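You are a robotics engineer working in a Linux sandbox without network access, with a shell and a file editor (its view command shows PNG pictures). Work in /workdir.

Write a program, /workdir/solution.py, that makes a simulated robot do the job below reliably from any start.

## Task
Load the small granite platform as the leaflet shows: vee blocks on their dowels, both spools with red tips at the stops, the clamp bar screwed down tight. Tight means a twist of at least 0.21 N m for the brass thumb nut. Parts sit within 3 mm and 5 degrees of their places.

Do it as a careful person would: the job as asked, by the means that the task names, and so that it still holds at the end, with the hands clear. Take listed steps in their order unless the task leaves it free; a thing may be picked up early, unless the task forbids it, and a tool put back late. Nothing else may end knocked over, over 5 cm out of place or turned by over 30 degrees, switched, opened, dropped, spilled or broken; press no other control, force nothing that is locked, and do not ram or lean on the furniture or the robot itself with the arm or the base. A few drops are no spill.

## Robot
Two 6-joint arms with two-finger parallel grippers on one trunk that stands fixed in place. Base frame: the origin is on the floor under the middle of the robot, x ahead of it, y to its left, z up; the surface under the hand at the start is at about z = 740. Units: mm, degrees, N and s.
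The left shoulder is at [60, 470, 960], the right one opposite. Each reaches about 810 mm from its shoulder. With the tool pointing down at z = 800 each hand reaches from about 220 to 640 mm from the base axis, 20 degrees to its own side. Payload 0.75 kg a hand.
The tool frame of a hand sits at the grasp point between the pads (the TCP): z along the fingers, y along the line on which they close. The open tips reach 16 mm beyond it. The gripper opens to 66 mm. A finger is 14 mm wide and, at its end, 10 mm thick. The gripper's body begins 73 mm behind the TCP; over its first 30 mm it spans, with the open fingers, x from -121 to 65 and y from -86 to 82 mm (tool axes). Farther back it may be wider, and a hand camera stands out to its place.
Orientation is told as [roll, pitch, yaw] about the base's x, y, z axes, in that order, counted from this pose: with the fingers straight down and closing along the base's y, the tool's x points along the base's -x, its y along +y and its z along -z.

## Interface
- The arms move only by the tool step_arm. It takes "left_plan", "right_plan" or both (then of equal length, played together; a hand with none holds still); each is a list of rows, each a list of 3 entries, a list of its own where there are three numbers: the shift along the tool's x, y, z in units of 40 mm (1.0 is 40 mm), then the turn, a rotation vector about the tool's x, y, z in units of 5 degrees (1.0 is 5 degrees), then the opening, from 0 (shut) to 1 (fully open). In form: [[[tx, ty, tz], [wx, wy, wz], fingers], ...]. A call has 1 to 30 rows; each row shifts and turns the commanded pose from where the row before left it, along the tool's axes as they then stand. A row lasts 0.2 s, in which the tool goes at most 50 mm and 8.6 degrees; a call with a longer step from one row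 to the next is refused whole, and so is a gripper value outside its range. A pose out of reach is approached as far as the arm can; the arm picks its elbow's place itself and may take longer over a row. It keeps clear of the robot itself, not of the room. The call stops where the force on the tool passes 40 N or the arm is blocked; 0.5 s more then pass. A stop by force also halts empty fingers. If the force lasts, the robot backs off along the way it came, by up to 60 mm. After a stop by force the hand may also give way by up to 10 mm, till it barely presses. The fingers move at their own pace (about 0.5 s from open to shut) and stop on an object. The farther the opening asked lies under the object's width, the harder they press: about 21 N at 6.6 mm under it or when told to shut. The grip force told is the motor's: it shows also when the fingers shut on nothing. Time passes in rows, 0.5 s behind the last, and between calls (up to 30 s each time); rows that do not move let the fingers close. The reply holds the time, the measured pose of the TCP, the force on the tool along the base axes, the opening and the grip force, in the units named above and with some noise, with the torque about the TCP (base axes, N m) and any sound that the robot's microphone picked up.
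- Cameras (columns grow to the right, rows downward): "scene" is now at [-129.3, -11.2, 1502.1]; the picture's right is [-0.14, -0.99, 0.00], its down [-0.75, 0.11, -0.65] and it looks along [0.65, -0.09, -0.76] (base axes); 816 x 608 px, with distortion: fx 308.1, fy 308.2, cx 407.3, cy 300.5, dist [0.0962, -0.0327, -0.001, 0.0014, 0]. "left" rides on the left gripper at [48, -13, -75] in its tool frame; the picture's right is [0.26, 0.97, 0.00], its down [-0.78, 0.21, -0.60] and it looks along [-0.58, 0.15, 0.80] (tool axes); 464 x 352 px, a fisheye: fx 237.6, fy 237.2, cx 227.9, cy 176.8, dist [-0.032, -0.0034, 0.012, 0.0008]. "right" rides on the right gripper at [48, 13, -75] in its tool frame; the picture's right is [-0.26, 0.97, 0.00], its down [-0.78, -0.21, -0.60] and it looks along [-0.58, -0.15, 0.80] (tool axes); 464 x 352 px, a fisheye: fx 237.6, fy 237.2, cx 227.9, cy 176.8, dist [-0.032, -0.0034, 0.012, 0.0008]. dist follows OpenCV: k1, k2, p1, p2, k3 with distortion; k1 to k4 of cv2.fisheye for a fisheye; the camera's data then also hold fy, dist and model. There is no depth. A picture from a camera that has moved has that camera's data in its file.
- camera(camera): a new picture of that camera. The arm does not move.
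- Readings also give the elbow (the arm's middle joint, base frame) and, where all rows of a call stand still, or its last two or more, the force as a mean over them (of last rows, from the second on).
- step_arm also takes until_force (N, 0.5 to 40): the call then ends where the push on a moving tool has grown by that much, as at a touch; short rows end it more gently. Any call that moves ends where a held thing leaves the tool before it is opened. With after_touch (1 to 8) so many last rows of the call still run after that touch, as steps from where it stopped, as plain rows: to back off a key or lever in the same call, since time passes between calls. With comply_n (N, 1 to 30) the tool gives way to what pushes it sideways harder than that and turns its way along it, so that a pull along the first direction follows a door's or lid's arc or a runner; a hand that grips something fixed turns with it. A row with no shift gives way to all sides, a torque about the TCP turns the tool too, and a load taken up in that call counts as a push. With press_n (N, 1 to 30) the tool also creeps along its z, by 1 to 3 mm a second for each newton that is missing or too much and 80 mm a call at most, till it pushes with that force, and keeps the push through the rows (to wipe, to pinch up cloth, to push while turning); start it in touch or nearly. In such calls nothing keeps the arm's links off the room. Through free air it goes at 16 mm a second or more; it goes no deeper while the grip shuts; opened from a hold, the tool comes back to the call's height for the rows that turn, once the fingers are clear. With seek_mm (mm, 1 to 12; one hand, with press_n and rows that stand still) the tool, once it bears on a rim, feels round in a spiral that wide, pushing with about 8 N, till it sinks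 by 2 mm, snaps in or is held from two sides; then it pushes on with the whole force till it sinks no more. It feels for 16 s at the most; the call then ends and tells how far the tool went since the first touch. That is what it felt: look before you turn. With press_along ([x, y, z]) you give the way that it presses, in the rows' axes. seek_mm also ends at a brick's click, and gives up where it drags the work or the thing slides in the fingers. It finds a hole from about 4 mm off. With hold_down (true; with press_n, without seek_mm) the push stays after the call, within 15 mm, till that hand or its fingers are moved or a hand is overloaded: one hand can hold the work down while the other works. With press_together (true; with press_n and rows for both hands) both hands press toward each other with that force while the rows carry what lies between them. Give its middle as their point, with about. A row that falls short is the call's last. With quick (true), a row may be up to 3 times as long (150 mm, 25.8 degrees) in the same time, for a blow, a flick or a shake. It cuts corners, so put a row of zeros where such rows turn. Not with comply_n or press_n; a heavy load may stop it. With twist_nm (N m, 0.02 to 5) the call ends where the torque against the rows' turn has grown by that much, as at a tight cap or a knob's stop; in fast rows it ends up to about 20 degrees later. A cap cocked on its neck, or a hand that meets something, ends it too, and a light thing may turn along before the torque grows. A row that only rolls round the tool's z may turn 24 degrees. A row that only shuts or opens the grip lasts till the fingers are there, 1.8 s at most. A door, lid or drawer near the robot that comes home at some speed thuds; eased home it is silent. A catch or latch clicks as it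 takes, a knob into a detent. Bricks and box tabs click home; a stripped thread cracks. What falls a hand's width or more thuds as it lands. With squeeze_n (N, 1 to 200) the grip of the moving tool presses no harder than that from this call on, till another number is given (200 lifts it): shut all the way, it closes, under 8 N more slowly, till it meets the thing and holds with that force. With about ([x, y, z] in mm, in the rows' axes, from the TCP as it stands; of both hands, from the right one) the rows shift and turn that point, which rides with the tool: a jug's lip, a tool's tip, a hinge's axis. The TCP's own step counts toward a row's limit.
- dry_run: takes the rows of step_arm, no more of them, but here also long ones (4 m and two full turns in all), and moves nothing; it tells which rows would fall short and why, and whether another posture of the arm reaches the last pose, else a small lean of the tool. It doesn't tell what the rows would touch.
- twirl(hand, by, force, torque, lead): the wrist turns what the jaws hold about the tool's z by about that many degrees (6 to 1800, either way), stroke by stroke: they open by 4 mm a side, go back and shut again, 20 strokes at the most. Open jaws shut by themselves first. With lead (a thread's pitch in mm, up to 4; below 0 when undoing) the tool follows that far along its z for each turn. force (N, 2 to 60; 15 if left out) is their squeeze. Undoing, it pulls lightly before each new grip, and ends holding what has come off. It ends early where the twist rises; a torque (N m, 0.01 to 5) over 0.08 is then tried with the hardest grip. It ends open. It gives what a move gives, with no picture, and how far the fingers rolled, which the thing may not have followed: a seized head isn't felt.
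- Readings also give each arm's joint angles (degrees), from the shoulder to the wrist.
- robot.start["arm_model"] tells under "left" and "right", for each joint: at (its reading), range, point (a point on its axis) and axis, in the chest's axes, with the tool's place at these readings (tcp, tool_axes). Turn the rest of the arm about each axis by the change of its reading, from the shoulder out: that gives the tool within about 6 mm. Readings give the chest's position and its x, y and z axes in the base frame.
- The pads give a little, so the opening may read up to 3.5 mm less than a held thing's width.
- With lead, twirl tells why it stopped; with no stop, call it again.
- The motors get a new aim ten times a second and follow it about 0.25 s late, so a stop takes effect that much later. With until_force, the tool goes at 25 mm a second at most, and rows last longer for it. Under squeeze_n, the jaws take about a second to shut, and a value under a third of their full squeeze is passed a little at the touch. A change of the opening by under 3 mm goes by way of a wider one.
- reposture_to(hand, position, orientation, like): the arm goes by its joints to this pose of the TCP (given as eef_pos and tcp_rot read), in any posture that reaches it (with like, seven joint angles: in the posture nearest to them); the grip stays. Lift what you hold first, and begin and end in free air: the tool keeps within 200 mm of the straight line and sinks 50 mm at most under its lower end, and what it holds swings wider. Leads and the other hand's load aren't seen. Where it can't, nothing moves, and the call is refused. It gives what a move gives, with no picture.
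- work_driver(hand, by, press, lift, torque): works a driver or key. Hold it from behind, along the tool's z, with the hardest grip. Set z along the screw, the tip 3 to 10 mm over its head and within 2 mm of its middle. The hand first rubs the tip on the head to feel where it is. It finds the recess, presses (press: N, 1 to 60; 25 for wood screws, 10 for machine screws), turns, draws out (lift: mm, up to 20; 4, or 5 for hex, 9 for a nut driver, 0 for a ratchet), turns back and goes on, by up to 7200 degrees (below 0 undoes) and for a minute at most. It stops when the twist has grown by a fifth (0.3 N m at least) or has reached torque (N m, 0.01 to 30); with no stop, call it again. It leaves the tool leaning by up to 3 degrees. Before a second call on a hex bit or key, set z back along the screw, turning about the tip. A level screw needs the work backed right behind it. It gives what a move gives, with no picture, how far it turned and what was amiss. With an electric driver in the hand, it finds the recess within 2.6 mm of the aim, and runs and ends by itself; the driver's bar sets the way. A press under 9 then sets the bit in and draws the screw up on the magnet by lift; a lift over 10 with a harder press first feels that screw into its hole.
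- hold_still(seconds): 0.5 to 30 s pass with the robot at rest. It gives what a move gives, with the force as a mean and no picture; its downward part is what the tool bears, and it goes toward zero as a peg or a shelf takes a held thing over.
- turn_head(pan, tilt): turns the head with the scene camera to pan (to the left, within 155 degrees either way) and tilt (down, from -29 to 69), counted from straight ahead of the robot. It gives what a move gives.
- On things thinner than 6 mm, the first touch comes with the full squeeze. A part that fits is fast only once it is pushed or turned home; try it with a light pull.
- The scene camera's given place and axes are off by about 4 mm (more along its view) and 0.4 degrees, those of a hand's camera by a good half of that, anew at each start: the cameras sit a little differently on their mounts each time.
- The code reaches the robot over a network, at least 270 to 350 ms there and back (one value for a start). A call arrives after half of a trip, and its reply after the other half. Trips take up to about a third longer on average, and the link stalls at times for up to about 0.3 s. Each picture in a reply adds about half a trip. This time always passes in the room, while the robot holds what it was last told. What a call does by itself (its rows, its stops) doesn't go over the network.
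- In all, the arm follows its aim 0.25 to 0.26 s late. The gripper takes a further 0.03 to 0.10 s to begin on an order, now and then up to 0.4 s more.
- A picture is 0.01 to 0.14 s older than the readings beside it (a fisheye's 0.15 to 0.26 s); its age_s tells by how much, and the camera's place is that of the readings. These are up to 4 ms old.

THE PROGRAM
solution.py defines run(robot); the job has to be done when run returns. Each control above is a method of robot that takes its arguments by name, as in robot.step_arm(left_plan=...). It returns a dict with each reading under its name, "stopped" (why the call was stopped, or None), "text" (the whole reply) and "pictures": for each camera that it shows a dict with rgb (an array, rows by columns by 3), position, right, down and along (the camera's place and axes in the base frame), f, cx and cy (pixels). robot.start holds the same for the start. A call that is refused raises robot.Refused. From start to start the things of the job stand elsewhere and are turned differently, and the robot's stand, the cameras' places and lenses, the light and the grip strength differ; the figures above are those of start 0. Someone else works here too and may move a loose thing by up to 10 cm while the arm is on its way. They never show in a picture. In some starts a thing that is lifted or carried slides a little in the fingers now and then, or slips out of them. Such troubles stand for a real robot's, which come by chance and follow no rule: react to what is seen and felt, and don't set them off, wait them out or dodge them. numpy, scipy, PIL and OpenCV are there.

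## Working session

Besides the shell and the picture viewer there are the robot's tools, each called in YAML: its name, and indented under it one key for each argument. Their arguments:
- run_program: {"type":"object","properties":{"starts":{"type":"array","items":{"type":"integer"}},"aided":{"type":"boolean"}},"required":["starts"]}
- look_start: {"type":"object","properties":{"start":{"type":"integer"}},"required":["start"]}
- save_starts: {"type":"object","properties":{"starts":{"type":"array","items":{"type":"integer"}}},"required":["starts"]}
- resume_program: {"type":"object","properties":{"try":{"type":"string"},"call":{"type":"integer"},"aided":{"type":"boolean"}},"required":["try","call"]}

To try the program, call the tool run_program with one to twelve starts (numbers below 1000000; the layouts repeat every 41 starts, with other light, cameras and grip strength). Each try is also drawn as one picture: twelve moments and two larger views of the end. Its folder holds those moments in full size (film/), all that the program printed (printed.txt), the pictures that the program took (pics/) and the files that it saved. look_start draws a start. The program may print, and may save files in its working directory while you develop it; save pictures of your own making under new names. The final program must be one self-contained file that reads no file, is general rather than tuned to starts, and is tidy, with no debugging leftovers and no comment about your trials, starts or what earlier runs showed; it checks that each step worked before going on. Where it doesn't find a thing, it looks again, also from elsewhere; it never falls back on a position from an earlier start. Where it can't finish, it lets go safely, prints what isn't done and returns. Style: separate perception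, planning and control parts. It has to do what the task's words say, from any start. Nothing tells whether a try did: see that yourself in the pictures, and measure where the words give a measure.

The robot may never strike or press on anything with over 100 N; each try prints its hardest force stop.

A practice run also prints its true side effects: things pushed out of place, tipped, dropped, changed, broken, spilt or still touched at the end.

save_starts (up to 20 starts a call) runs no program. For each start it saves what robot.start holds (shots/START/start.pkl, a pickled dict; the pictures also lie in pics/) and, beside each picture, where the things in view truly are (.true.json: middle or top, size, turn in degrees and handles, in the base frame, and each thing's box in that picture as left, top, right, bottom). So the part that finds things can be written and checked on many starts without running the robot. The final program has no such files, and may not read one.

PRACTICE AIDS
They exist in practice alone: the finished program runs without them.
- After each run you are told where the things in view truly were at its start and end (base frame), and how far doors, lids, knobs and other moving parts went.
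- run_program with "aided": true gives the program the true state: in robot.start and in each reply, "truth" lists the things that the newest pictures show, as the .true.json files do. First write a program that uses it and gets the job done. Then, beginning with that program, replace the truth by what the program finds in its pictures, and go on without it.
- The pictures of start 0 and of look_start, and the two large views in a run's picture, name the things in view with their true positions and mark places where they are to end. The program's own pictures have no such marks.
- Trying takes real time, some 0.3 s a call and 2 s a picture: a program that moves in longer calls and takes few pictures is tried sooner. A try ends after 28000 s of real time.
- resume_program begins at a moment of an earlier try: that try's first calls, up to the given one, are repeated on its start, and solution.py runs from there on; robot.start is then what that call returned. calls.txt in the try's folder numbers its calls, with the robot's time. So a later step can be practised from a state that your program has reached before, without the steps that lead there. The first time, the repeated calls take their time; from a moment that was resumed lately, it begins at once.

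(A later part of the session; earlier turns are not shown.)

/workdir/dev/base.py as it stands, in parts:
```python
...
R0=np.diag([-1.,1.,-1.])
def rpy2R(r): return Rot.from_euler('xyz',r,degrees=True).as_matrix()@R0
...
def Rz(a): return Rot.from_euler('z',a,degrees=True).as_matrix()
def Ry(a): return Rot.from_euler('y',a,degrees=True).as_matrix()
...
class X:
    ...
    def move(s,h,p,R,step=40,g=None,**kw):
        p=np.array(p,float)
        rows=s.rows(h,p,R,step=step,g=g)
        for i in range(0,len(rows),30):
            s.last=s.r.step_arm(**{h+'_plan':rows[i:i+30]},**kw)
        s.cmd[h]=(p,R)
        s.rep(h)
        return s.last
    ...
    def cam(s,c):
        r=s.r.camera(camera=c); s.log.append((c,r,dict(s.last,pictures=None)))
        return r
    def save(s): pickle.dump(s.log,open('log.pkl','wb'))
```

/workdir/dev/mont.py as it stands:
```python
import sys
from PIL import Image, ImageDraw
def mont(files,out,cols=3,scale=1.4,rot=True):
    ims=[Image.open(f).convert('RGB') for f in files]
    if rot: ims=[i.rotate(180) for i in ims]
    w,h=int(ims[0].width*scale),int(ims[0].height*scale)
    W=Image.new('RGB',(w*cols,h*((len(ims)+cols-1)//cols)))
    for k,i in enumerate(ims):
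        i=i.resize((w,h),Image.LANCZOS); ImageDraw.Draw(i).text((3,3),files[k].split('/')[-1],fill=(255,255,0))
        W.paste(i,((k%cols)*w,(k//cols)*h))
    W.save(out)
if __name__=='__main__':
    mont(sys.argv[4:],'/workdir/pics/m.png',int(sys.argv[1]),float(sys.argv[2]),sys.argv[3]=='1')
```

```bash
cd /workdir; cut -c1-230 runs/004_start0/printed.txt | head -24; cd runs/004_start0/pics; python3 ../../../dev/mont.py 4 1.05 1 $(ls *right.png | sed -n 2,13p) $(ls *left.png | sed -n 2,9p)
```

```text
right t 2.2 cmd [ 300. -400. 1000.] [0. 0. 0.] err [ 2.6  1.1 -2.4] [0.1 0.9 0.1] F [5.4, 2.8, 1.8] T [-0.1, 0.15, 0.01] op 66.0 None [] [16.1, -18.1, 0.0, 120.9, 0.4, 78.1, 15.9]
left t 4.5 cmd [ 300.  400. 1000.] [0. 0. 0.] err [ 2.2 -2.3 -4.4] [-0.1  0.8 -0.3] F [6.2, -1.7, 1.9] T [0.12, 0.16, -0.02] op 66.1 None [] [16.4, -18.1, 0.0, 121.3, 0.3, 77.6, 16.0]
[]
[]
[]
[]
right t 16.3 cmd [ 440. -120.  960.] [0. 0. 0.] err [-0.9 -0.2  3.4] [ 0.3 -0.  -0.1] F [-7.3, -6.6, -2.2] T [0.08, -0.05, 0.02] op 66.0 None [] [42.6, 33.6, 0.0, 59.0, 0.2, 87.3, 42.6]
right t 18.0 cmd [440. -80. 930.] [0. 0. 0.] err [-0.3 -0.3  3. ] [ 0.2 -0.  -0.1] F [-9.1, -8.9, -2.7] T [0.15, -0.07, 0.02] op 66.0 None [] [45.7, 41.7, 0.0, 50.6, 0.2, 87.7, 45.7]
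right t 20.3 cmd [ 440. -130.  900.] [ 0.  0. 40.] err [ -1.8   0.9 -15.2] [-1.1  1.6 -0. ] F [9.2, 7.9, -0.5] T [-0.13, 0.09, 0.01] op 66.0 None [] [41.9, 36.7, 0.0, 68.9, 0.3, 76.4, 1.9]
right t 22.8 cmd [430. -60. 880.] [  0. -10.   0.] err [-0.3 -2.7  4.5] [0.2 0.4 0. ] F [-6.6, -7.2, -0.2] T [-0.04, 0.1, -0.05] op 66.0 None [] [50.4, 39.4, 0.0, 64.5, -7.7, 69.9, 52.5]
right t 24.6 cmd [480. -80. 880.] [ 14.4 -14.   -1.8] err [ -7.2   1.4 -16. ] [-1.5  1.9 -0.2] F [3.5, 6.2, -0.6] T [-0.14, -0.02, -0.26] op 66.0 None [] [43.2, 37.2, 0.0, 74.0, 1.1, 51.3, 42.8]
right t 26.9 cmd [ 500. -100.  900.] [ -0. -20.  45.] err [-40.6  13.1 -39.6] [  2.3  12.1 -24.6] F [0.4, 0.7, 0.1] T [-0.05, 0.12, -0.21] op 66.0 stopped in row 6 (right hand): the force on the tool passed its limit at 61 N (the 
right t 29.4 cmd [ 500. -130.  900.] [-14.4 -14.   91.8] err [-55.4  11.9 -53.2] [  0.9  13.5 -26.2] F [1.1, 0.5, 0.1] T [0.07, -0.07, -0.42] op 65.4 None [] [41.1, 33.3, 0.0, 83.7, 4.4, 51.8, -23.6]
right t 33.1 cmd [520. -60. 890.] [ 22.2 -20.7  -4.1] err [-27.   -0.6 -37.4] [  2.6  11.5 -24.4] F [-7.1, -6.2, 2.1] T [-0.04, 0.05, 0.04] op 66.0 None [] [43.9, 40.4, 0.0, 71.9, -2.2, 44.5, 71.8]
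right t 34.9 cmd [480. -10. 880.] [ 22.2 -20.7  -4.1] err [ -3.8  11.8 -29.1] [  2.8  11.3 -24.3] F [-7.1, -8.7, 0.5] T [0.13, -0.05, -0.03] op 66.0 None [] [49.9, 47.9, 0.0, 58.2, -5.2, 50.9, 78.9]
right t 37.5 cmd [500. -20. 880.] [ 30.   0. -45.] err [ -7.    6.4 -35.1] [  2.2  11.  -23.9] F [4.1, 2.1, 3.6] T [-0.23, 0.15, 0.08] op 65.9 None [] [47.6, 48.4, 0.0, 58.4, -4.3, 50.2, 120.6]
right t 40.1 cmd [ 440. -100.  900.] [ 22.2 -20.7  -4.1] err [-31.6  36.1 -39.5] [  1.2  12.2 -25. ] F [7.1, 7.1, -2.4] T [-0.17, 0.05, -0.03] op 66.0 None [] [51.1, 29.7, 0.0, 89.3, -7.0, 40.1, 82.6]
right t 43.8 cmd [ 470. -190.  880.] [-22.2 -20.7  94.1] err [-78.6  36.4 -40.7] [  1.5  12.3 -24.4] F [4.9, 6.0, -3.5] T [-0.11, 0.11, 0.05] op 66.0 None [] [44.4, 19.8, 0.0, 111.3, -3.6, 27.1, -16.2]
right t 47.5 cmd [ 440. -240.  900.] [0. 0. 0.] err [-90.5  51.2 -23.1] [  3.   10.8 -23.5] F [-5.0, -2.7, 1.0] T [0.08, -0.16, 0.03] op 66.0 None [] [39.1, 19.7, 0.0, 100.2, 11.3, 65.1, 57.5]
right t 49.3 cmd [ 520. -240.  790.] [0. 0. 0.] err [-135.9   37.4    1.5] [  3.2  12.2 -19.4] F [-1.2, -2.9, 7.7] T [0.31, -0.05, 0.2] op 64.4 stopped in row 4 (right hand): the force on the tool passed its limit at 46 N (the rea
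right t 51.3 cmd [ 480. -240.  780.] [  0. -20.   0.] err [-132.5   50.     1.2] [  2.7  12.5 -20.8] F [5.5, 5.6, -4.4] T [-0.08, 0.08, -0.03] op 65.9 None [] [47.5, 26.7, 0.0, 111.0, -10.4, 39.7, 76.4]
right t 53.2 cmd [ 430. -260.  790.] [0. 0. 0.] err [-134.2   68.8   11.5] [  2.8  11.3 -20.1] F [4.7, 5.3, -3.9] T [0.08, -0.13, 0.0] op 65.9 None [] [43.9, 22.7, 0.0, 113.5, 14.3, 49.1, 54.1]
right t 55.1 cmd [ 400. -340.  800.] [0. 0. 0.] err [-157.4   84.6   19.4] [  3.1  11.6 -20.1] F [3.6, 4.8, -2.4] T [-0.09, 0.12, 0.06] op 65.9 None [] [41.8, 9.0, 0.0, 131.7, 15.6, 45.2, 50.4]
right t 58.7 cmd [ 400. -340.  790.] [ 0.  0. 80.] err [-156.2   87.1   27.6] [  4.3  10.7 -20.9] F [1.9, 0.4, 3.5] T [-0.11, 0.13, 0.03] op 65.9 None [] [42.0, 8.8, 0.0, 132.4, 16.3, 43.1, -29.4]
```

View /workdir/pics/m.png

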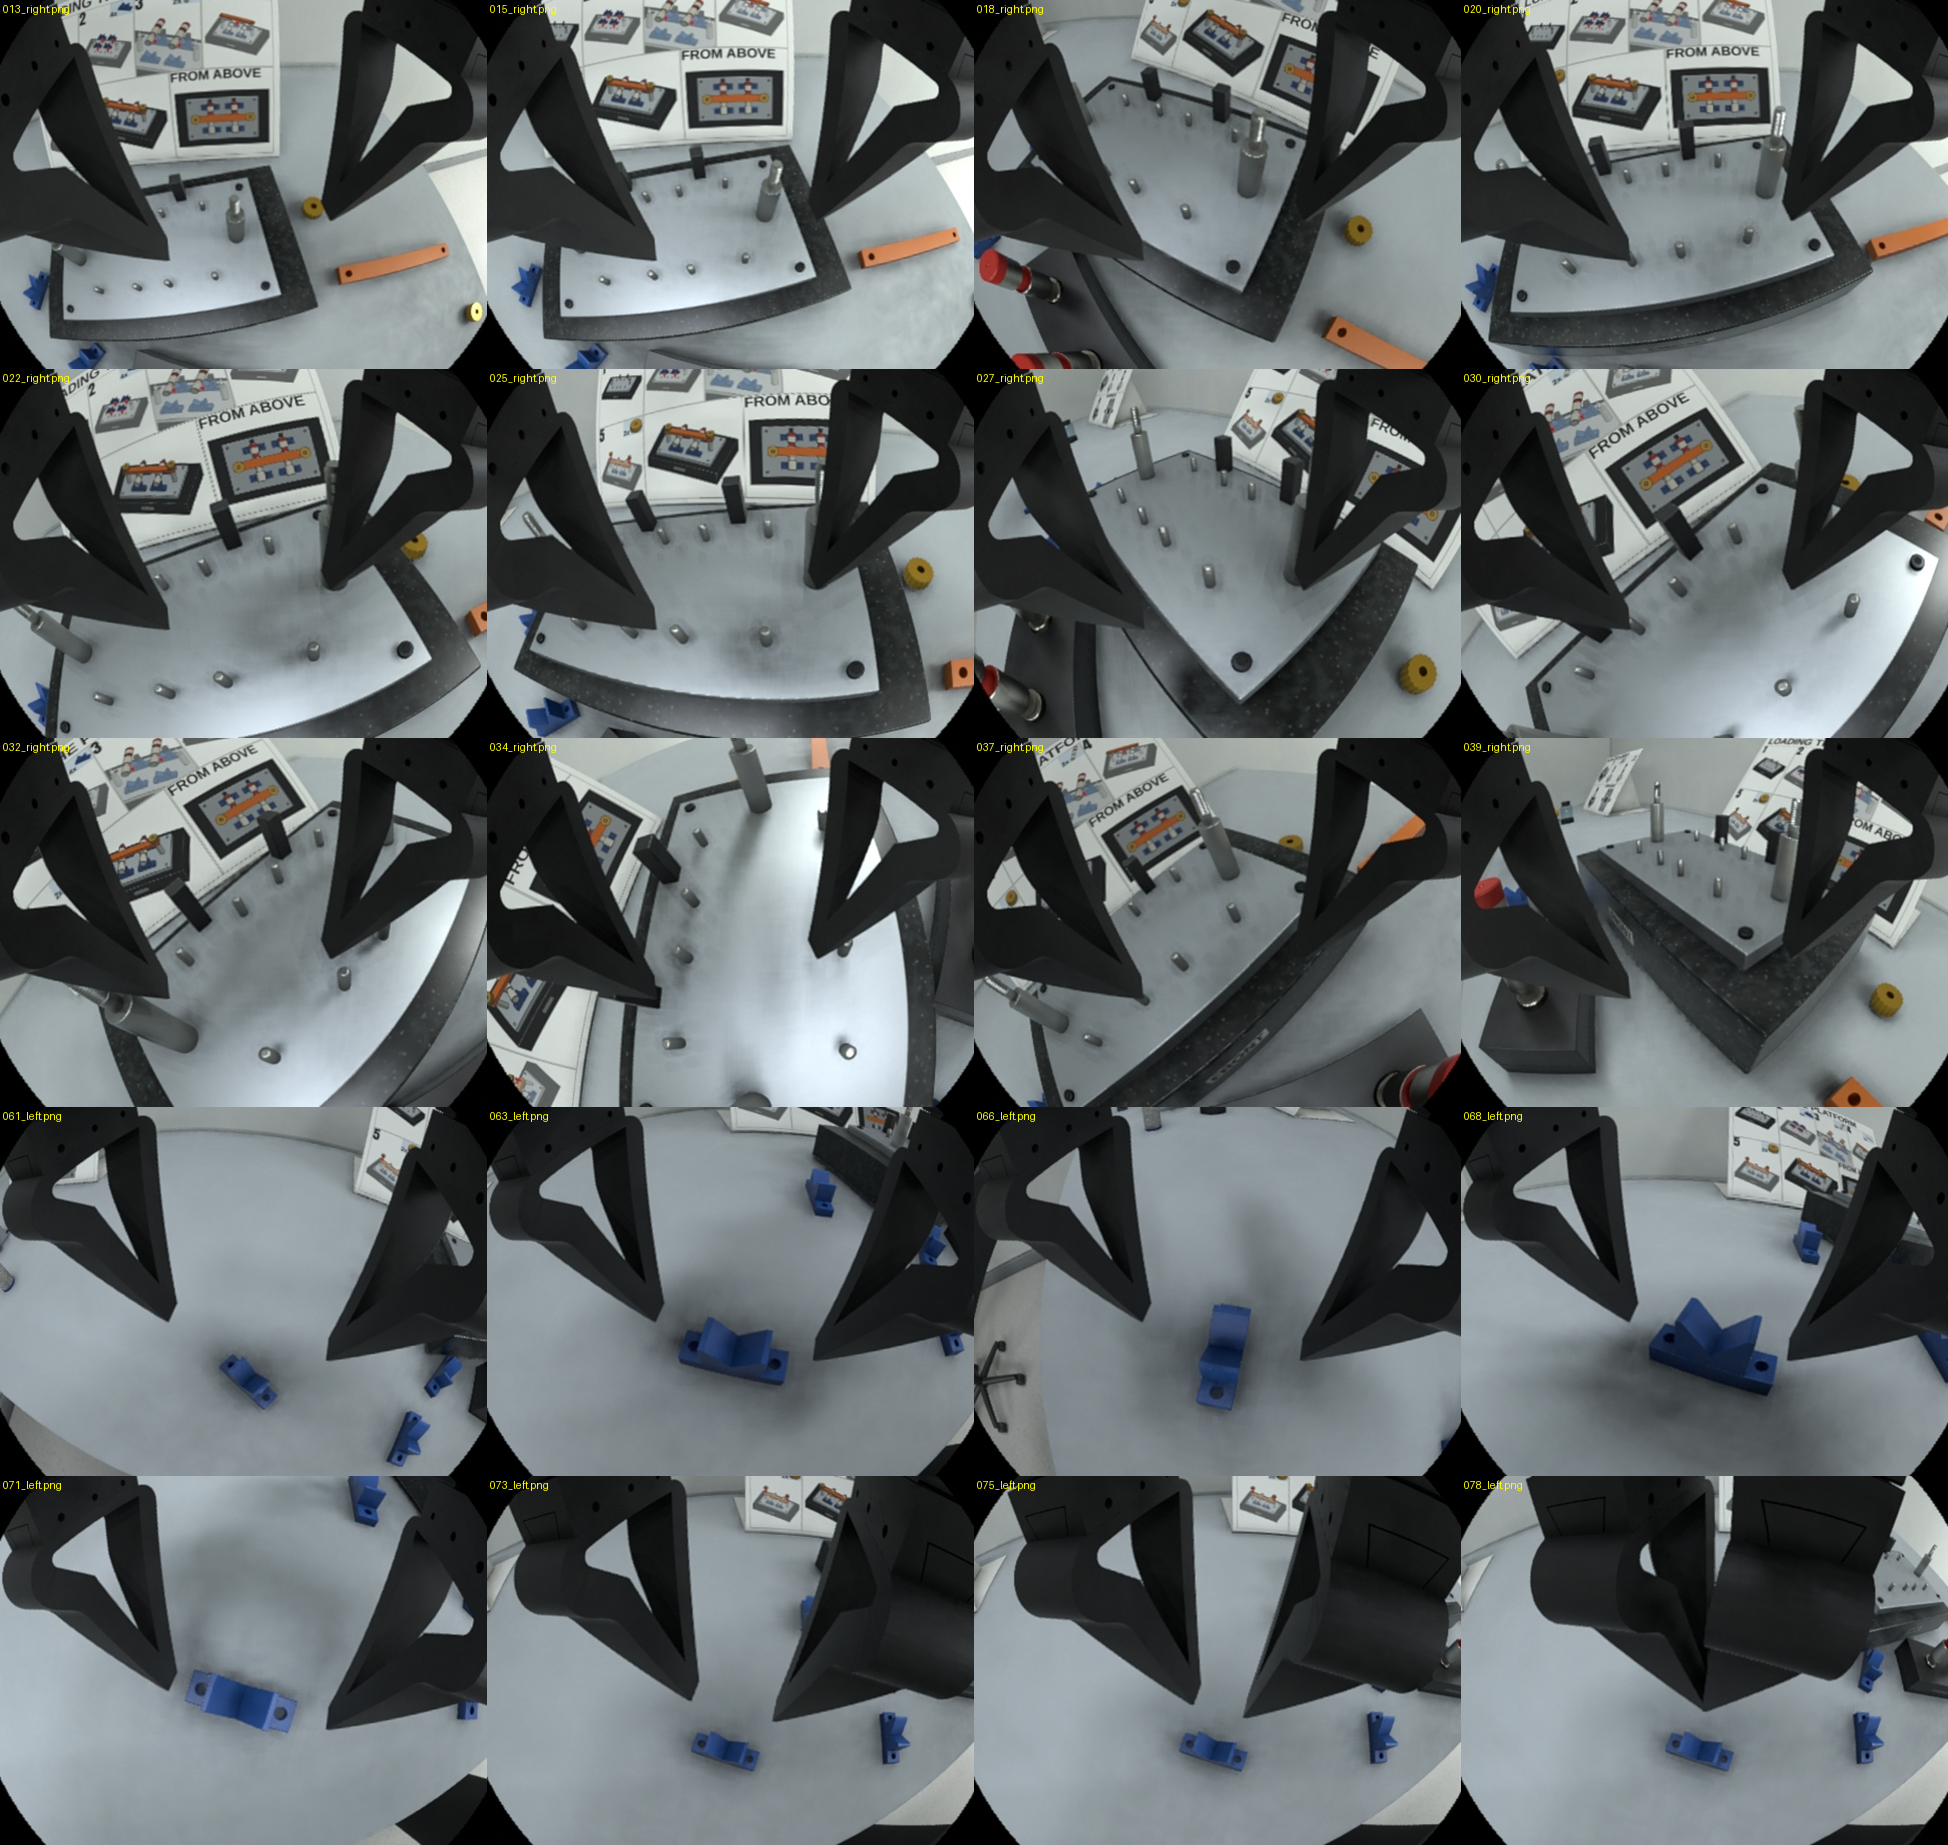

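```bash
cd /workdir; cat > dev/zoom.py <<'EOF'
import sys
from PIL import Image, ImageDraw
def zoom(f,box,s,grid=10):
    im=Image.open(f).convert('RGB') if isinstance(f,str) else Image.fromarray(f)
    im=im.crop(box).resize((int((box[2]-box[0])*s),int((box[3]-box[1])*s)),Image.BICUBIC)
    d=ImageDraw.Draw(im)
    if grid:
        for x in range((box[0]//grid+1)*grid,box[2],grid):
            X=(x-box[0]+.5)*s; d.line([X,0,X,6],fill=(255,255,0)); 
            if x%(2*grid)==0: d.text((X-8,8),str(x),fill=(255,255,0))
        for y in range((box[1]//grid+1)*grid,box[3],grid):
            Y=(y-box[1]+.5)*s; d.line([0,Y,6,Y],fill=(255,255,0)); 
            if y%(2*grid)==0: d.text((8,Y-5),str(y),fill=(255,255,0))
    return im
if __name__=='__main__':
    zoom(sys.argv[1],tuple(map(int,sys.argv[2:6])),float(sys.argv[6])).save('/workdir/pics/m.png')
EOF
ls runs/004_start0/pics | grep scene.png; python3 dev/zoom.py runs/004_start0/pics/003_scene.png 320 255 460 375 8
```

```text
000_scene.png
003_scene.png
005_scene.png
007_scene.png
009_scene.png
011_scene.png
```

View /workdir/pics/m.png

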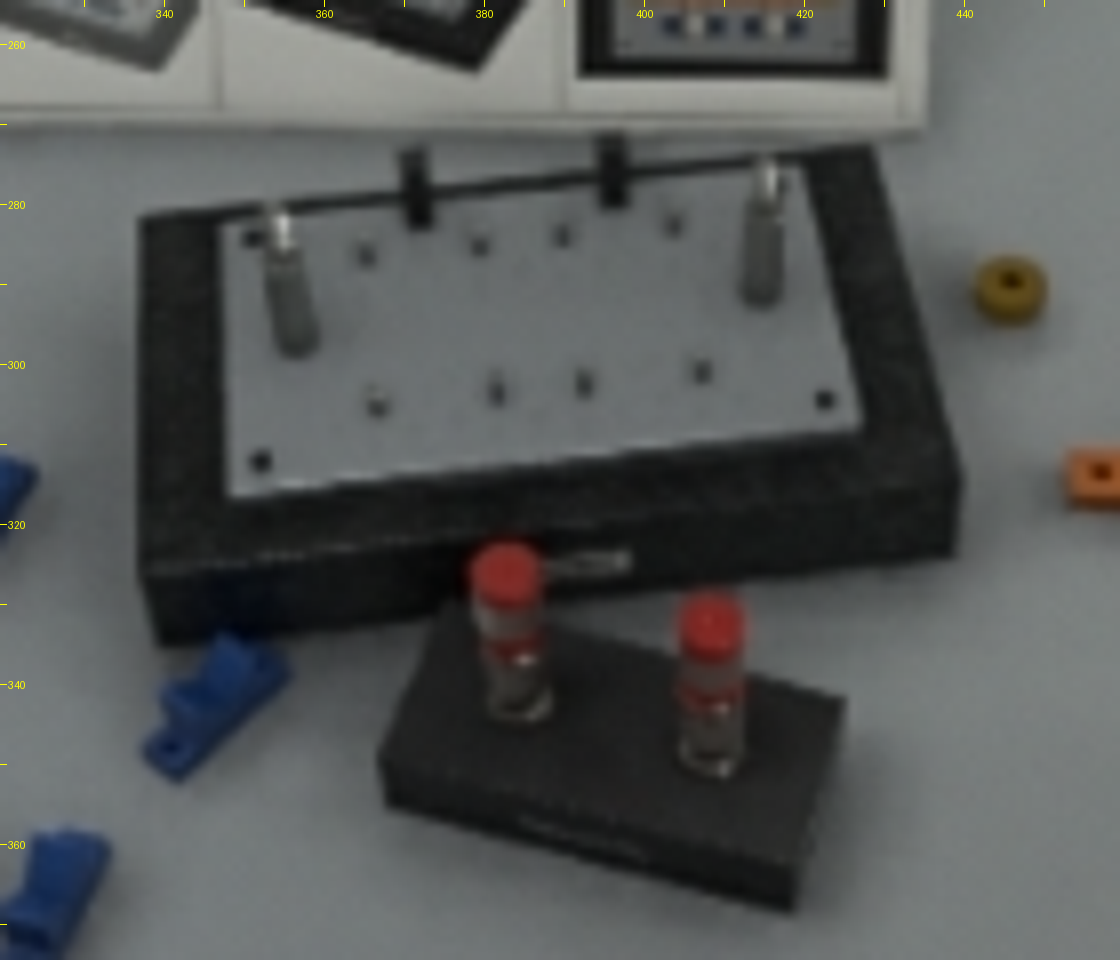

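```bash
cd /workdir; cat > dev/camlib.py <<'EOF'
import numpy as np, cv2, json, pickle
from PIL import Image
from scipy.spatial.transform import Rotation as Rot
class Cam:
    def __init__(s,d):
        s.f=np.array([d['f'],d.get('fy',d['f'])]);s.c=np.array([d['cx'],d['cy']]);s.k=np.array(d['dist'],float);s.fish=d['model']=='fisheye'
        R=np.array([d['right'],d['down'],d['along']],float).T
        u,_,v=np.linalg.svd(R);s.R=u@v;s.p=np.array(d['position'],float);s.rgb=d.get('rgb')
    def pc(s,P):
        if s.fish:
            r=np.hypot(P[...,0],P[...,1])+1e-12;t=np.arctan2(r,P[...,2]);t2=t*t;k=s.k
            td=t*(1+t2*(k[0]+t2*(k[1]+t2*(k[2]+t2*k[3]))))
            return P[...,:2]*(td/r)[...,None]*s.f+s.c
        x=P[...,0]/P[...,2];y=P[...,1]/P[...,2];r=x*x+y*y;k=s.k;a=1+r*(k[0]+r*(k[1]+r*k[4]))
        return np.stack([x*a+2*k[2]*x*y+k[3]*(r+2*x*x),y*a+k[2]*(r+2*y*y)+2*k[3]*x*y],-1)*s.f+s.c
    def proj(s,P): return s.pc((np.asarray(P,float)-s.p)@s.R)
    def rayc(s,uv):
        uv=np.asarray(uv,float).reshape(-1,1,2);K=np.array([[s.f[0],0,s.c[0]],[0,s.f[1],s.c[1]],[0,0,1]])
        n=(cv2.fisheye.undistortPoints(uv,K,s.k) if s.fish else cv2.undistortPoints(uv,K,s.k)).reshape(-1,2)
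        d=np.c_[n,np.ones(len(n))];return d/np.linalg.norm(d,axis=1)[:,None]
    def onz(s,uv,z):
        d=s.rayc(uv)@s.R.T;return s.p+d*((z-s.p[2])/d[:,2])[:,None]
def load(f):
    d=json.load(open(f.replace('.png','.json')));d['rgb']=np.array(Image.open(f).convert('RGB'));return Cam(d)
EOF
python3 -c "
import sys;sys.path.insert(0,'dev')
from camlib import *
c=load('runs/004_start0/pics/003_scene.png')
f=lambda x,y:(320+x/8-.5,255+y/8-.5)
b=c.onz([f(158,648),f(953,557)],740);print(b,np.linalg.norm(b[0]-b[1]))
for z in (775,780,785,790):
    t=c.onz([f(138,572),f(962,478),f(873,145),f(138,217)],z);print(z,t.round(0).tolist(),np.linalg.norm(t-np.roll(t,1,0),axis=1),t.mean(0))
for z in (790,795,800):
    t=c.onz([f(228,498),f(863,427),f(803,165),f(221,224)],z);print(z,t.round(0).tolist(),np.linalg.norm(t-np.roll(t,1,0),axis=1),t.mean(0))
print(c.onz([f(506,570),f(712,620)],853))
"

```

```text
[[ 413.2111109   113.48987001  740.        ]
 [ 411.48240013 -186.53189819  740.        ]] 300.0267485295585
775 [[423.0, 115.0, 775.0], [422.0, -189.0, 775.0], [602.0, -190.0, 775.0], [603.0, 115.0, 775.0]] [180.6265944  304.37975129 179.92721685 305.56402485] [512.4784862  -37.29351213 775.        ]
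780 [[419.0, 114.0, 780.0], [418.0, -188.0, 780.0], [597.0, -189.0, 780.0], [598.0, 115.0, 780.0]] [179.38449156 302.28664338 178.68992338 303.46277314] [508.06521095 -37.11476428 780.        ]
785 [[415.0, 113.0, 785.0], [414.0, -187.0, 785.0], [592.0, -188.0, 785.0], [593.0, 114.0, 785.0]] [178.14238873 300.19353548 177.4526299  301.36152142] [503.65193571 -36.93601643 785.        ]
790 [[411.0, 112.0, 790.0], [411.0, -186.0, 790.0], [587.0, -186.0, 790.0], [588.0, 113.0, 790.0]] [176.90028589 298.10042758 176.21533643 299.2602697 ] [499.23866046 -36.75726858 790.        ]
790 [[440.0, 80.0, 790.0], [440.0, -154.0, 790.0], [580.0, -156.0, 790.0], [580.0, 80.0, 790.0]] [139.65768818 234.78152678 139.95001269 236.13837341] [509.68180002 -37.42157326 790.        ]
795 [[436.0, 80.0, 795.0], [436.0, -153.0, 795.0], [575.0, -155.0, 795.0], [575.0, 80.0, 795.0]] [138.67708371 233.13301164 138.96735567 234.48033119] [505.19519842 -37.238161   795.        ]
800 [[432.0, 79.0, 800.0], [432.0, -152.0, 800.0], [570.0, -154.0, 800.0], [570.0, 79.0, 800.0]] [137.69647924 231.48449649 137.98469865 232.82228896] [500.70859682 -37.05474875 800.        ]
[[346.95284816 -16.08270977 853.        ]
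 [317.90774454 -79.31277457 853.        ]]
```

```bash
cd /workdir; cat > dev/platdist.py <<'EOF'
import sys;sys.path.insert(0,'dev')
from camlib import *
from scipy.ndimage import map_coordinates
def rect(a,b,z,n=12):
    t=np.linspace(-1,1,n)
    return np.r_[np.c_[0*t-a,t*b,0*t+z],np.c_[0*t+a,t*b,0*t+z],np.c_[t*a,0*t-b,0*t+z],np.c_[t*a,0*t+b,0*t+z]]
inn=rect(65,110,798);ring=rect(80,125,785);ring=ring[np.r_[0:12,24:48]];out=rect(103,172,740)[np.r_[0:12]];fr=rect(90,140,750)[:12]
ims=[]
for s in range(20):
    c=Cam(pickle.load(open(f'shots/{s}/start.pkl','rb'))['pictures']['scene'])
    g=cv2.GaussianBlur(c.rgb.mean(2).astype('f4'),(0,0),.7);g=np.minimum(g/np.median(g),1)
    best=(-9,)
    X,Y=np.meshgrid(np.arange(420,720,4.),np.arange(-200,260,4.));C=np.c_[X.ravel(),Y.ravel(),0*X.ravel()]
    for a in range(-30,31,2):
        R=Rot.from_euler('z',a,degrees=True).as_matrix()
        def sm(P):
            uv=c.proj(C[:,None]+P@R.T);return map_coordinates(g,[uv[...,1],uv[...,0]],order=1).mean(1)
        sc=sm(inn)-sm(ring)+.5*(sm(out)-sm(fr));i=sc.argmax()
        if sc[i]>best[0]: best=(sc[i],C[i],a)
    p=best[1];R=Rot.from_euler('z',best[2],degrees=True).as_matrix()
    d=lambda q,sy:int(np.hypot(*((p+R@q)[:2]-[60,sy*470])))
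    print(s,round(best[0],2),p[:2],best[2],'posts L/l',d([0,88,0],1),'R/r',d([0,-88,0],-1),'cross',d([0,88,0],-1),d([0,-88,0],1),'far blocks by L',d([38,38,0],1),d([38,-38,0],1),'by R',d([38,38,0],-1),d([38,-38,0],-1))
    im=c.rgb.copy();uv=c.proj(p+rect(70,115,798,2)[[0,1,3,2]]@R.T);cv2.polylines(im,[uv.round().astype('i4')],True,(0,255,0));m=uv.mean(0).astype(int);ims.append(im[m[1]-60:m[1]+60,m[0]-90:m[0]+90])
Image.fromarray(np.vstack([np.hstack(ims[i:i+5]) for i in range(0,20,5)])).save('pics/m.png')
EOF
python3 dev/platdist.py
```

```text
0 0.73 [504. -36.] 0 posts L/l 609 R/r 562 cross 685 741 far blocks by L 671 726 by R 674 623
1 0.7 [604. -40.] 0 posts L/l 688 R/r 642 cross 751 808 far blocks by L 749 799 by R 746 701
2 0.93 [548.  16.] 0 posts L/l 610 R/r 629 cross 753 729 far blocks by L 670 720 by R 742 690
3 0.89 [508. -36.] 0 posts L/l 612 R/r 566 cross 687 744 far blocks by L 674 729 by R 677 626
4 0.9 [556.  12.] 0 posts L/l 618 R/r 633 cross 755 737 far blocks by L 679 728 by R 745 694
5 0.75 [504. -36.] 0 posts L/l 609 R/r 562 cross 685 741 far blocks by L 671 726 by R 674 623
6 0.93 [508.  16.] 0 posts L/l 578 R/r 599 cross 728 703 far blocks by L 639 691 by R 714 660
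7 0.68 [544. 108.] 0 posts L/l 556 R/r 688 cross 823 660 far blocks by L 614 657 by R 807 751
8 0.81 [556. -44.] 0 posts L/l 653 R/r 600 cross 714 780 far blocks by L 715 768 by R 707 660
9 0.74 [604.  56.] -2 posts L/l 636 R/r 696 cross 822 737 far blocks by L 694 736 by R 810 757
10 0.79 [552. 100.] 0 posts L/l 567 R/r 688 cross 821 672 far blocks by L 625 668 by R 806 750
11 0.74 [512. -44.] 0 posts L/l 621 R/r 564 cross 684 752 far blocks by L 683 738 by R 674 625
12 0.8 [548. 116.] 0 posts L/l 555 R/r 697 cross 832 658 far blocks by L 613 656 by R 816 759
13 0.84 [556.  16.] 0 posts L/l 616 R/r 635 cross 758 734 far blocks by L 676 726 by R 748 697
14 0.79 [552. -32.] 0 posts L/l 643 R/r 603 cross 720 768 far blocks by L 704 756 by R 712 664
15 0.9 [504. -36.] 0 posts L/l 609 R/r 562 cross 685 741 far blocks by L 671 726 by R 674 623
16 0.72 [560. 124.] -2 posts L/l 565 R/r 709 cross 847 659 far blocks by L 621 660 by R 829 771
17 0.88 [500.  12.] 0 posts L/l 574 R/r 590 cross 720 701 far blocks by L 636 688 by R 706 652
18 0.91 [500.   8.] 0 posts L/l 577 R/r 587 cross 716 704 far blocks by L 638 691 by R 703 649
19 0.73 [504.  20.] 2 posts L/l 570 R/r 601 cross 726 699 far blocks by L 632 685 by R 714 662
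```

View /workdir/pics/m.png

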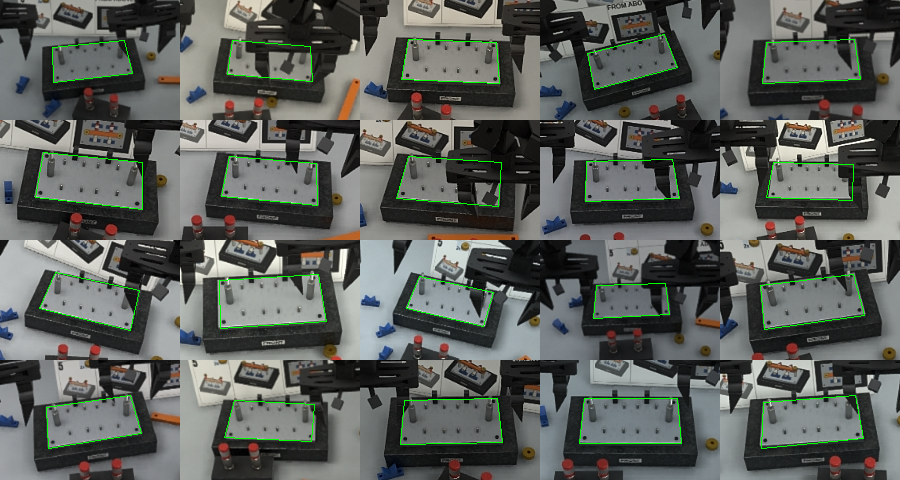

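```bash
cd /workdir
cat > dev/e3.py <<'EOF'
def run(robot):
    x=X(robot)
    def T(az,tilt,roll=0): return Rz(az)@Ry(-tilt)@Rz(roll)@R0
    x.move('right',[330,-300,1000],T(0,0))
    for g in (1,0.75,0.5,0.25,0):
        x.move('right',[330,-300,1000],T(0,0),g=g); robot.hold_still(seconds=1); x.cam('right')
    x.move('left',[330,200,1080],T(-90,53),g=1)
    x.move('right',[330,-20,1030],T(0,0),g=0.5)
    x.move('left',[310,110,1050],T(-90,53))
    x.cam('left'); x.cam('scene')
    for az in (45,90,135,180):
        x.move('right',[330,-40,1030],T(az,0)); x.cam('left')
    x.move('right',[330,-40,1030],T(90,0))
    x.move('right',[330,-40,1030],T(0,0))
    for az in (-45,-90):
        x.move('right',[330,-40,1030],T(az,0)); x.cam('left')
    x.move('right',[330,-40,1030],T(0,0),g=1)
    x.move('left',[349,316,1000],T(0,0))
    x.move('right',[330,-300,1000],T(0,0))
    x.move('right',[520,-245,900],T(0,0))
    x.move('right',[520,-245,800],T(0,0)); x.cam('right')
    x.move('right',[490,-265,790],T(20,20)); x.cam('right')
    x.move('right',[490,-265,850],T(0,0))
    x.move('right',[430,-270,790],T(0,0)); x.cam('right')
    x.move('right',[400,-340,810],T(0,0)); x.cam('right')
    x.move('right',[400,-400,800],T(70,0)); x.cam('right')
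    x.move('right',[380,-280,800],T(0,25)); x.cam('right')
    x.move('right',[300,-240,850],T(70,0))
    x.move('right',[300,-160,830],T(70,30)); x.cam('right')
    x.move('right',[300,-140,825],T(70,45)); x.cam('right')
    x.move('right',[300,-200,950],T(0,0))
    x.move('right',[318,-83,900],T(0,0)); x.cam('right')
    x.save()
EOF
cat dev/base.py dev/e3.py > solution.py
```

```text
(no output)
```

run_program:
  starts: [0]
  aided: true

```text
start 0: the program ran to its end; ended at 89 s after 60 calls; force stops 0; side effects: none; picture: runs/005_start0/film.png
truly, at the start (base frame, mm): blue vee block middle [349.0, 316.0, 755.0], turned 57.0 degrees; blue vee block middle [305.0, 144.0, 755.0], turned 158.0 degrees; blue vee block middle [477.0, 176.0, 755.0], turned -23.0 degrees; blue vee block middle [378.0, 89.0, 755.0], turned 134.0 degrees; red-tipped spool middle [347.0, -19.0, 803.0], turned -115.0 degrees; red-tipped spool middle [318.0, -83.0, 803.0], turned -115.0 degrees; orange clamp bar middle [418.0, -339.0, 747.0], turned 81.0 degrees; brass thumb nut middle [282.0, -447.0, 748.0], turned 137.0 degrees; brass thumb nut middle [534.0, -240.0, 748.0], turned 51.0 degrees; twin spool pallet middle [332.0, -51.0, 757.0], turned -115.0 degrees
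truly, at the end (base frame, mm): blue vee block middle [349.0, 316.0, 755.0], turned 57.0 degrees; blue vee block middle [305.0, 144.0, 755.0], turned 158.0 degrees; blue vee block middle [477.0, 176.0, 755.0], turned -23.0 degrees; blue vee block middle [378.0, 89.0, 755.0], turned 134.0 degrees; red-tipped spool middle [347.0, -19.0, 803.0], turned -115.0 degrees; red-tipped spool middle [318.0, -83.0, 803.0], turned -115.0 degrees; orange clamp bar middle [418.0, -339.0, 747.0], turned 81.0 degrees; brass thumb nut middle [282.0, -447.0, 748.0], turned 137.0 degrees; brass thumb nut middle [534.0, -240.0, 748.0], turned 51.0 degrees; twin spool pallet middle [332.0, -51.0, 757.0], turned -115.0 degrees; leaflet middle [764.0, -32.0, 873.0], turned -99.0 degrees
 op 66.2 None [] [32.6, -5.0, 0.0, 108.1, 0.2, 77.7, 32.4]
right t 60.2 cmd [ 520. -245.  900.] [0. 0. 0.] err [-5.6  2.   4.7] [ 0.3 -0.1  0. ] F [-8.7, -3.5, -1.7] T [0.04, -0.13, -0.02] op 66.2 None [] [26.4, 33.7, 0.0, 70.2, 0.3, 75.9, 26.3]
right t 61.6 cmd [ 520. -245.  800.] [0. 0. 0.] err [-0.1  3.3  7.7] [ 0.5 -0.4  0. ] F [1.0, 0.4, 1.6] T [-0.1, 0.08, 0.0] op 66.2 None [] [26.3, 41.8, 0.0, 75.3, 0.4, 62.4, 26.1]
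right t 63.7 cmd [ 490. -265.  790.] [ -0. -20.  20.] err [ -4.2   1.2 -11.5] [-0.3  1.9 -0.3] F [7.9, 3.4, -4.7] T [-0.05, 0.02, -0.07] op 66.2 None [] [26.6, 31.0, 0.0, 105.7, -4.2, 25.4, 10.4]
right t 65.8 cmd [ 490. -265.  850.] [0. 0. 0.] err [-2.5  3.3  2.7] [ 0.7 -0.3  0.5] F [-7.9, -3.7, 1.1] T [-0.02, -0.05, 0.04] op 66.2 None [] [25.8, 31.0, 0.0, 85.6, 0.5, 62.9, 25.0]
right t 67.3 cmd [ 430. -270.  790.] [0. 0. 0.] err [ -3.   -1.  -10.1] [-0.2  1.5 -0.1] F [6.7, 3.4, -4.0] T [-0.1, 0.05, 0.04] op 66.2 None [] [28.2, 31.0, 0.0, 102.6, 0.7, 47.9, 27.7]
right t 69.0 cmd [ 400. -340.  810.] [0. 0. 0.] err [-3.4  5.1 -7.1] [0.2 1.3 0.1] F [5.5, 2.4, -3.1] T [-0.06, 0.1, 0.01] op 66.2 None [] [21.5, 20.4, 0.0, 116.2, 0.9, 44.6, 20.7]
right t 72.1 cmd [ 400. -400.  800.] [ 0.  0. 70.] err [-2.8  4.3 -6.2] [ 0.3  1.4 -0.1] F [6.9, 1.9, -3.8] T [-0.07, 0.14, 0.07] op 66.2 None [] [12.1, 19.6, 0.0, 120.2, 0.8, 41.5, -58.5]
right t 75.6 cmd [ 380. -280.  800.] [  0. -25.   0.] err [1.7 1.5 2.4] [ 0.6 -0.3 -0.2] F [0.4, -1.1, 1.3] T [-0.01, -0.01, -0.04] op 66.2 None [] [38.7, 15.5, 0.0, 131.0, -50.0, 19.8, 84.5]
right t 79.0 cmd [ 300. -240.  850.] [ 0.  0. 70.] err [-2.2 -2.6 -5.4] [-0.4  0.8 -0.5] F [-0.5, -0.7, -4.0] T [0.07, -0.13, 0.01] op 66.2 None [] [43.6, 9.7, 0.0, 122.3, 0.2, 48.8, -26.1]
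right t 80.6 cmd [ 300. -160.  830.] [  0. -30.  70.] err [3.3 2.1 7.7] [ 0.6 -0.8  0.6] F [0.3, 0.2, 3.8] T [-0.01, 0.09, 0.05] op 66.2 None [] [46.2, 10.5, 0.0, 130.9, 50.3, 15.4, -70.9]
right t 82.8 cmd [ 300. -140.  825.] [  0. -45.  70.] err [2.4 3.3 7. ] [ 0.5 -0.8  0.2] F [0.1, 1.7, 4.2] T [-0.18, -0.05, -0.06] op 66.2 None [] [46.0, 14.7, 0.0, 136.7, 130.1, 22.0, -150.1]
right t 86.6 cmd [ 300. -200.  950.] [0. 0. 0.] err [-2.2  0.2  3.7] [ 0.5 -0.6  0.5] F [-4.7, -4.2, -1.6] T [0.06, -0.06, 0.06] op 66.2 None [] [48.7, 3.1, 0.0, 107.1, -0.1, 69.1, 48.1]
right t 88.2 cmd [318. -83. 900.] [0. 0. 0.] err [ 0.7 -3.4  4.7] [ 0.3 -0.2  0. ] F [-3.8, -6.7, -0.1] T [0.15, -0.05, 0.01] op 66.2 None [] [56.0, 24.8, 0.0, 85.3, 0.1, 69.7, 55.9]
```

```bash
cd /workdir/runs/005_start0/pics; python3 ../../../dev/mont.py 4 1.05 1 $(ls *left.png | sed -n 2,8p) $(ls *right.png | sed -n 7,15p)
```

```text
(no output)
```

View /workdir/pics/m.png

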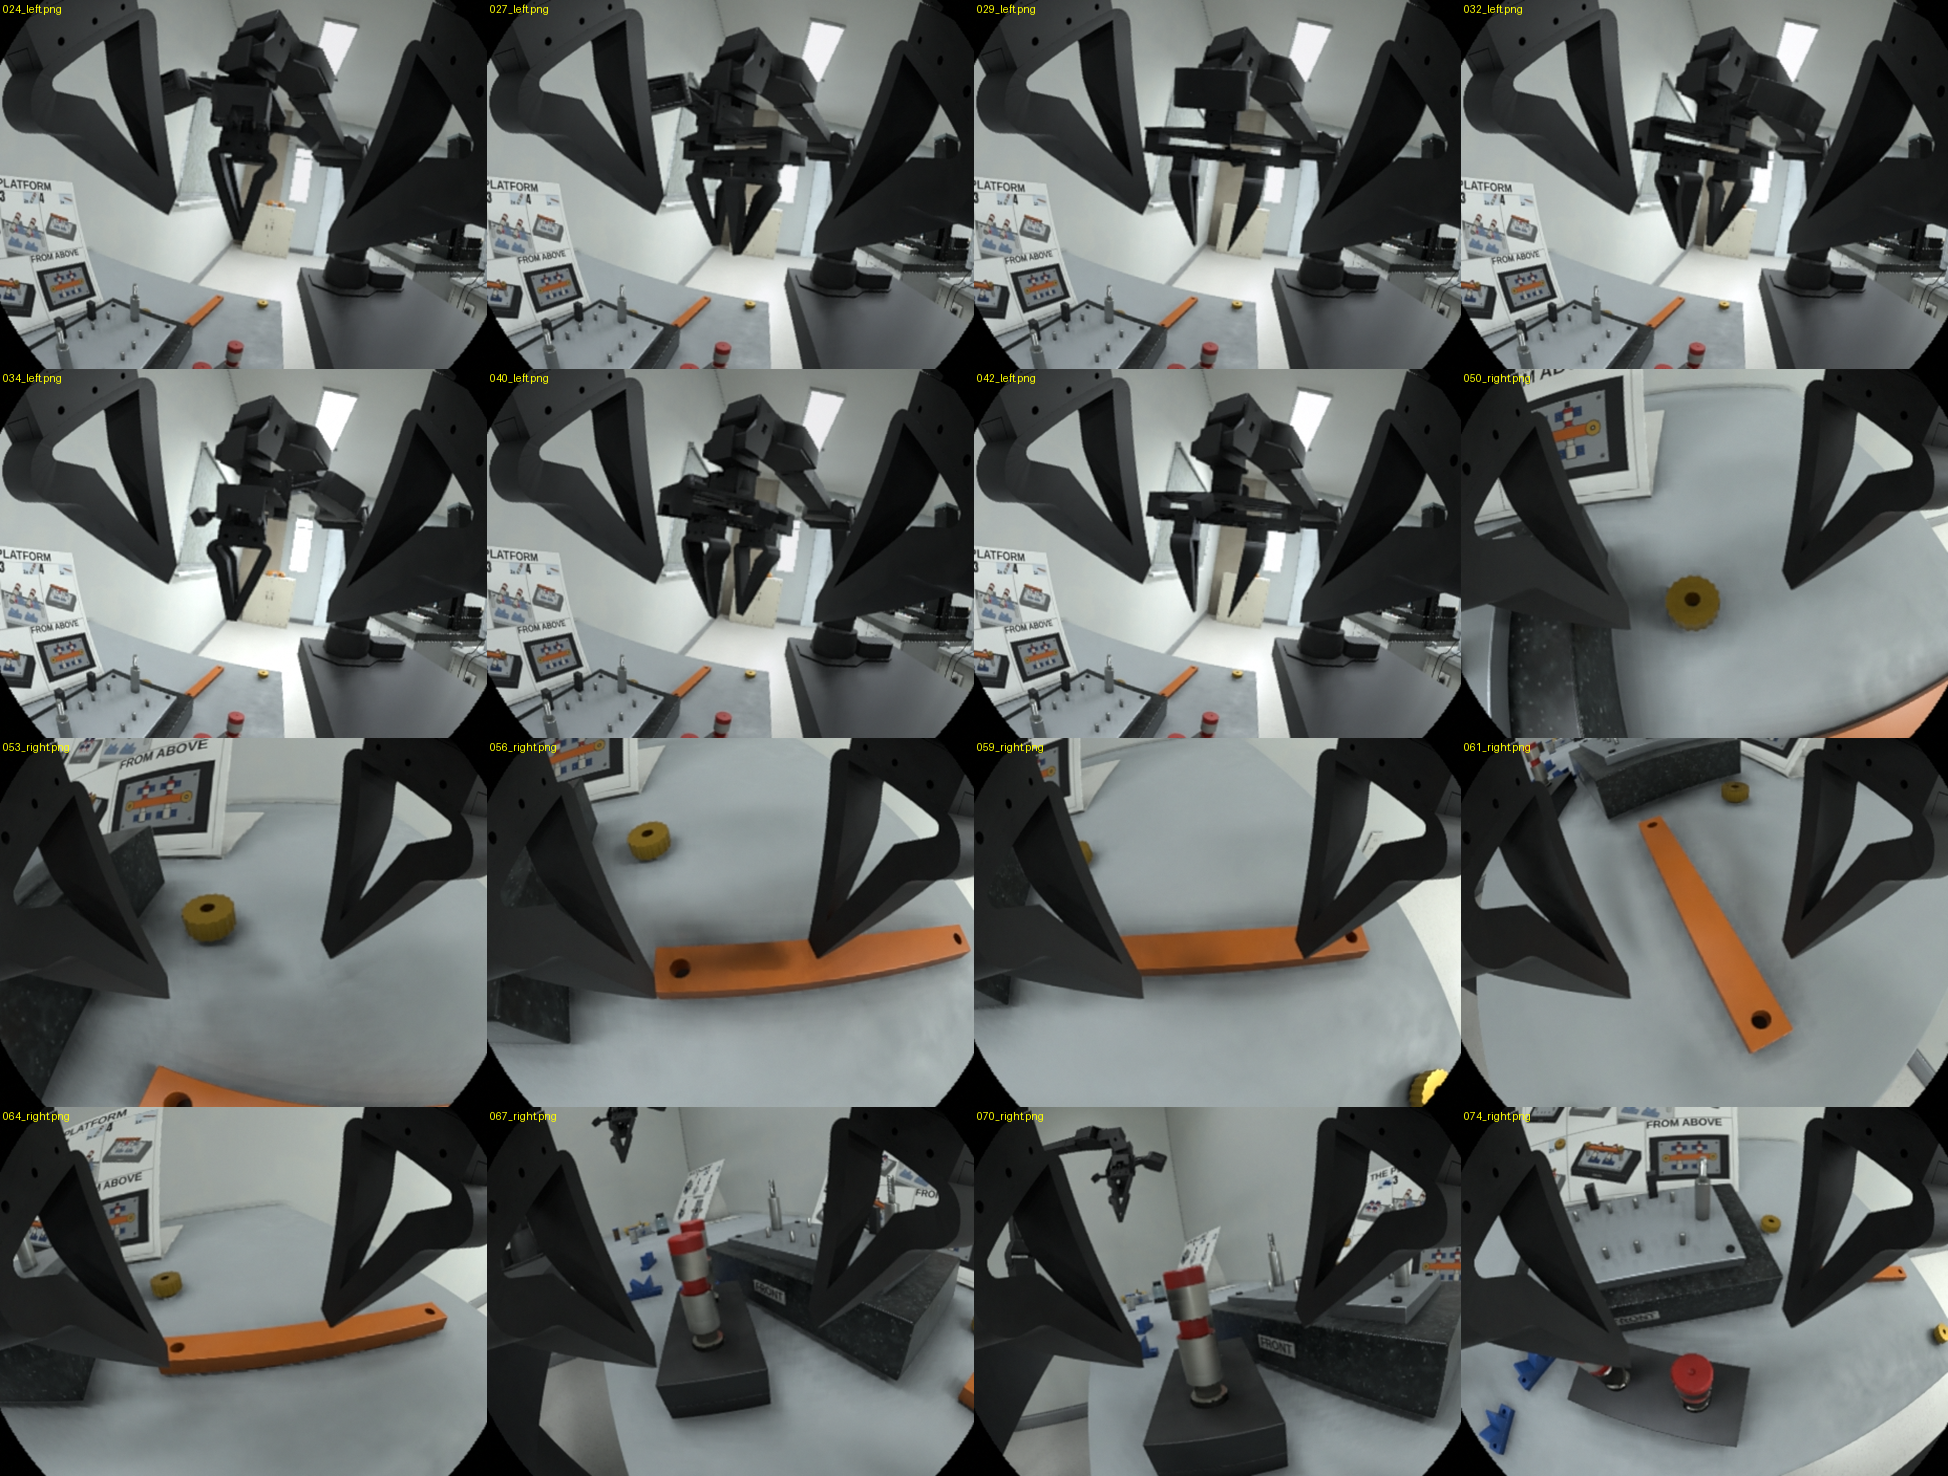

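```bash
cd /workdir; cat > dev/grip.py <<'EOF'
import sys;sys.path.insert(0,'dev')
from camlib import *
from base import rpy2R
from PIL import ImageDraw
L=pickle.load(open('runs/005_start0/log.pkl','rb'))
V=[(Cam(r['pictures']['left']),l) for c,r,l in L if c=='left']
out=[]
for i,ax in ((0,0),(4,0),(2,1),(6,1)):
    c,l=V[i];p=np.array(l['right_eef_pos']);R=rpy2R(l['right_tcp_rot'])
    s=2.5
    U,W=np.meshgrid(np.arange(-150,150,1/s),np.arange(-240,60,1/s))
    P=p+U[...,None]*R[:,ax]+W[...,None]*R[:,2]
    uv=c.proj(P).astype('f4');im=cv2.remap(c.rgb,uv[...,0],uv[...,1],cv2.INTER_CUBIC)
    im=(255*(im/255.)**.55).astype('u1')
    im=Image.fromarray(im);d=ImageDraw.Draw(im)
    for x in range(-140,150,20):
        d.text(((x+150)*s-8,0),str(x),fill=(255,0,0))
        for y in range(-240,60,20): d.ellipse([(x+150)*s-1,(y+240)*s-1,(x+150)*s+1,(y+240)*s+1],fill=(255,255,0) if x and y else (255,0,0))
    for y in range(-220,60,20): d.text((0,(y+240)*s-5),str(y),fill=(255,0,0))
    out.append(np.array(im));print(((c.p-p)@R).round(),l['right_opening'])
Image.fromarray(np.vstack([np.hstack(out[:2]),np.hstack(out[2:])])).save('pics/m.png')
EOF
python3 dev/grip.py
```

```text
[ 33. 221. -26.] 32.8
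[ -35. -237.  -46.] 32.8
[-237.   36.  -48.] 32.8
[238. -33. -41.] 32.8
```

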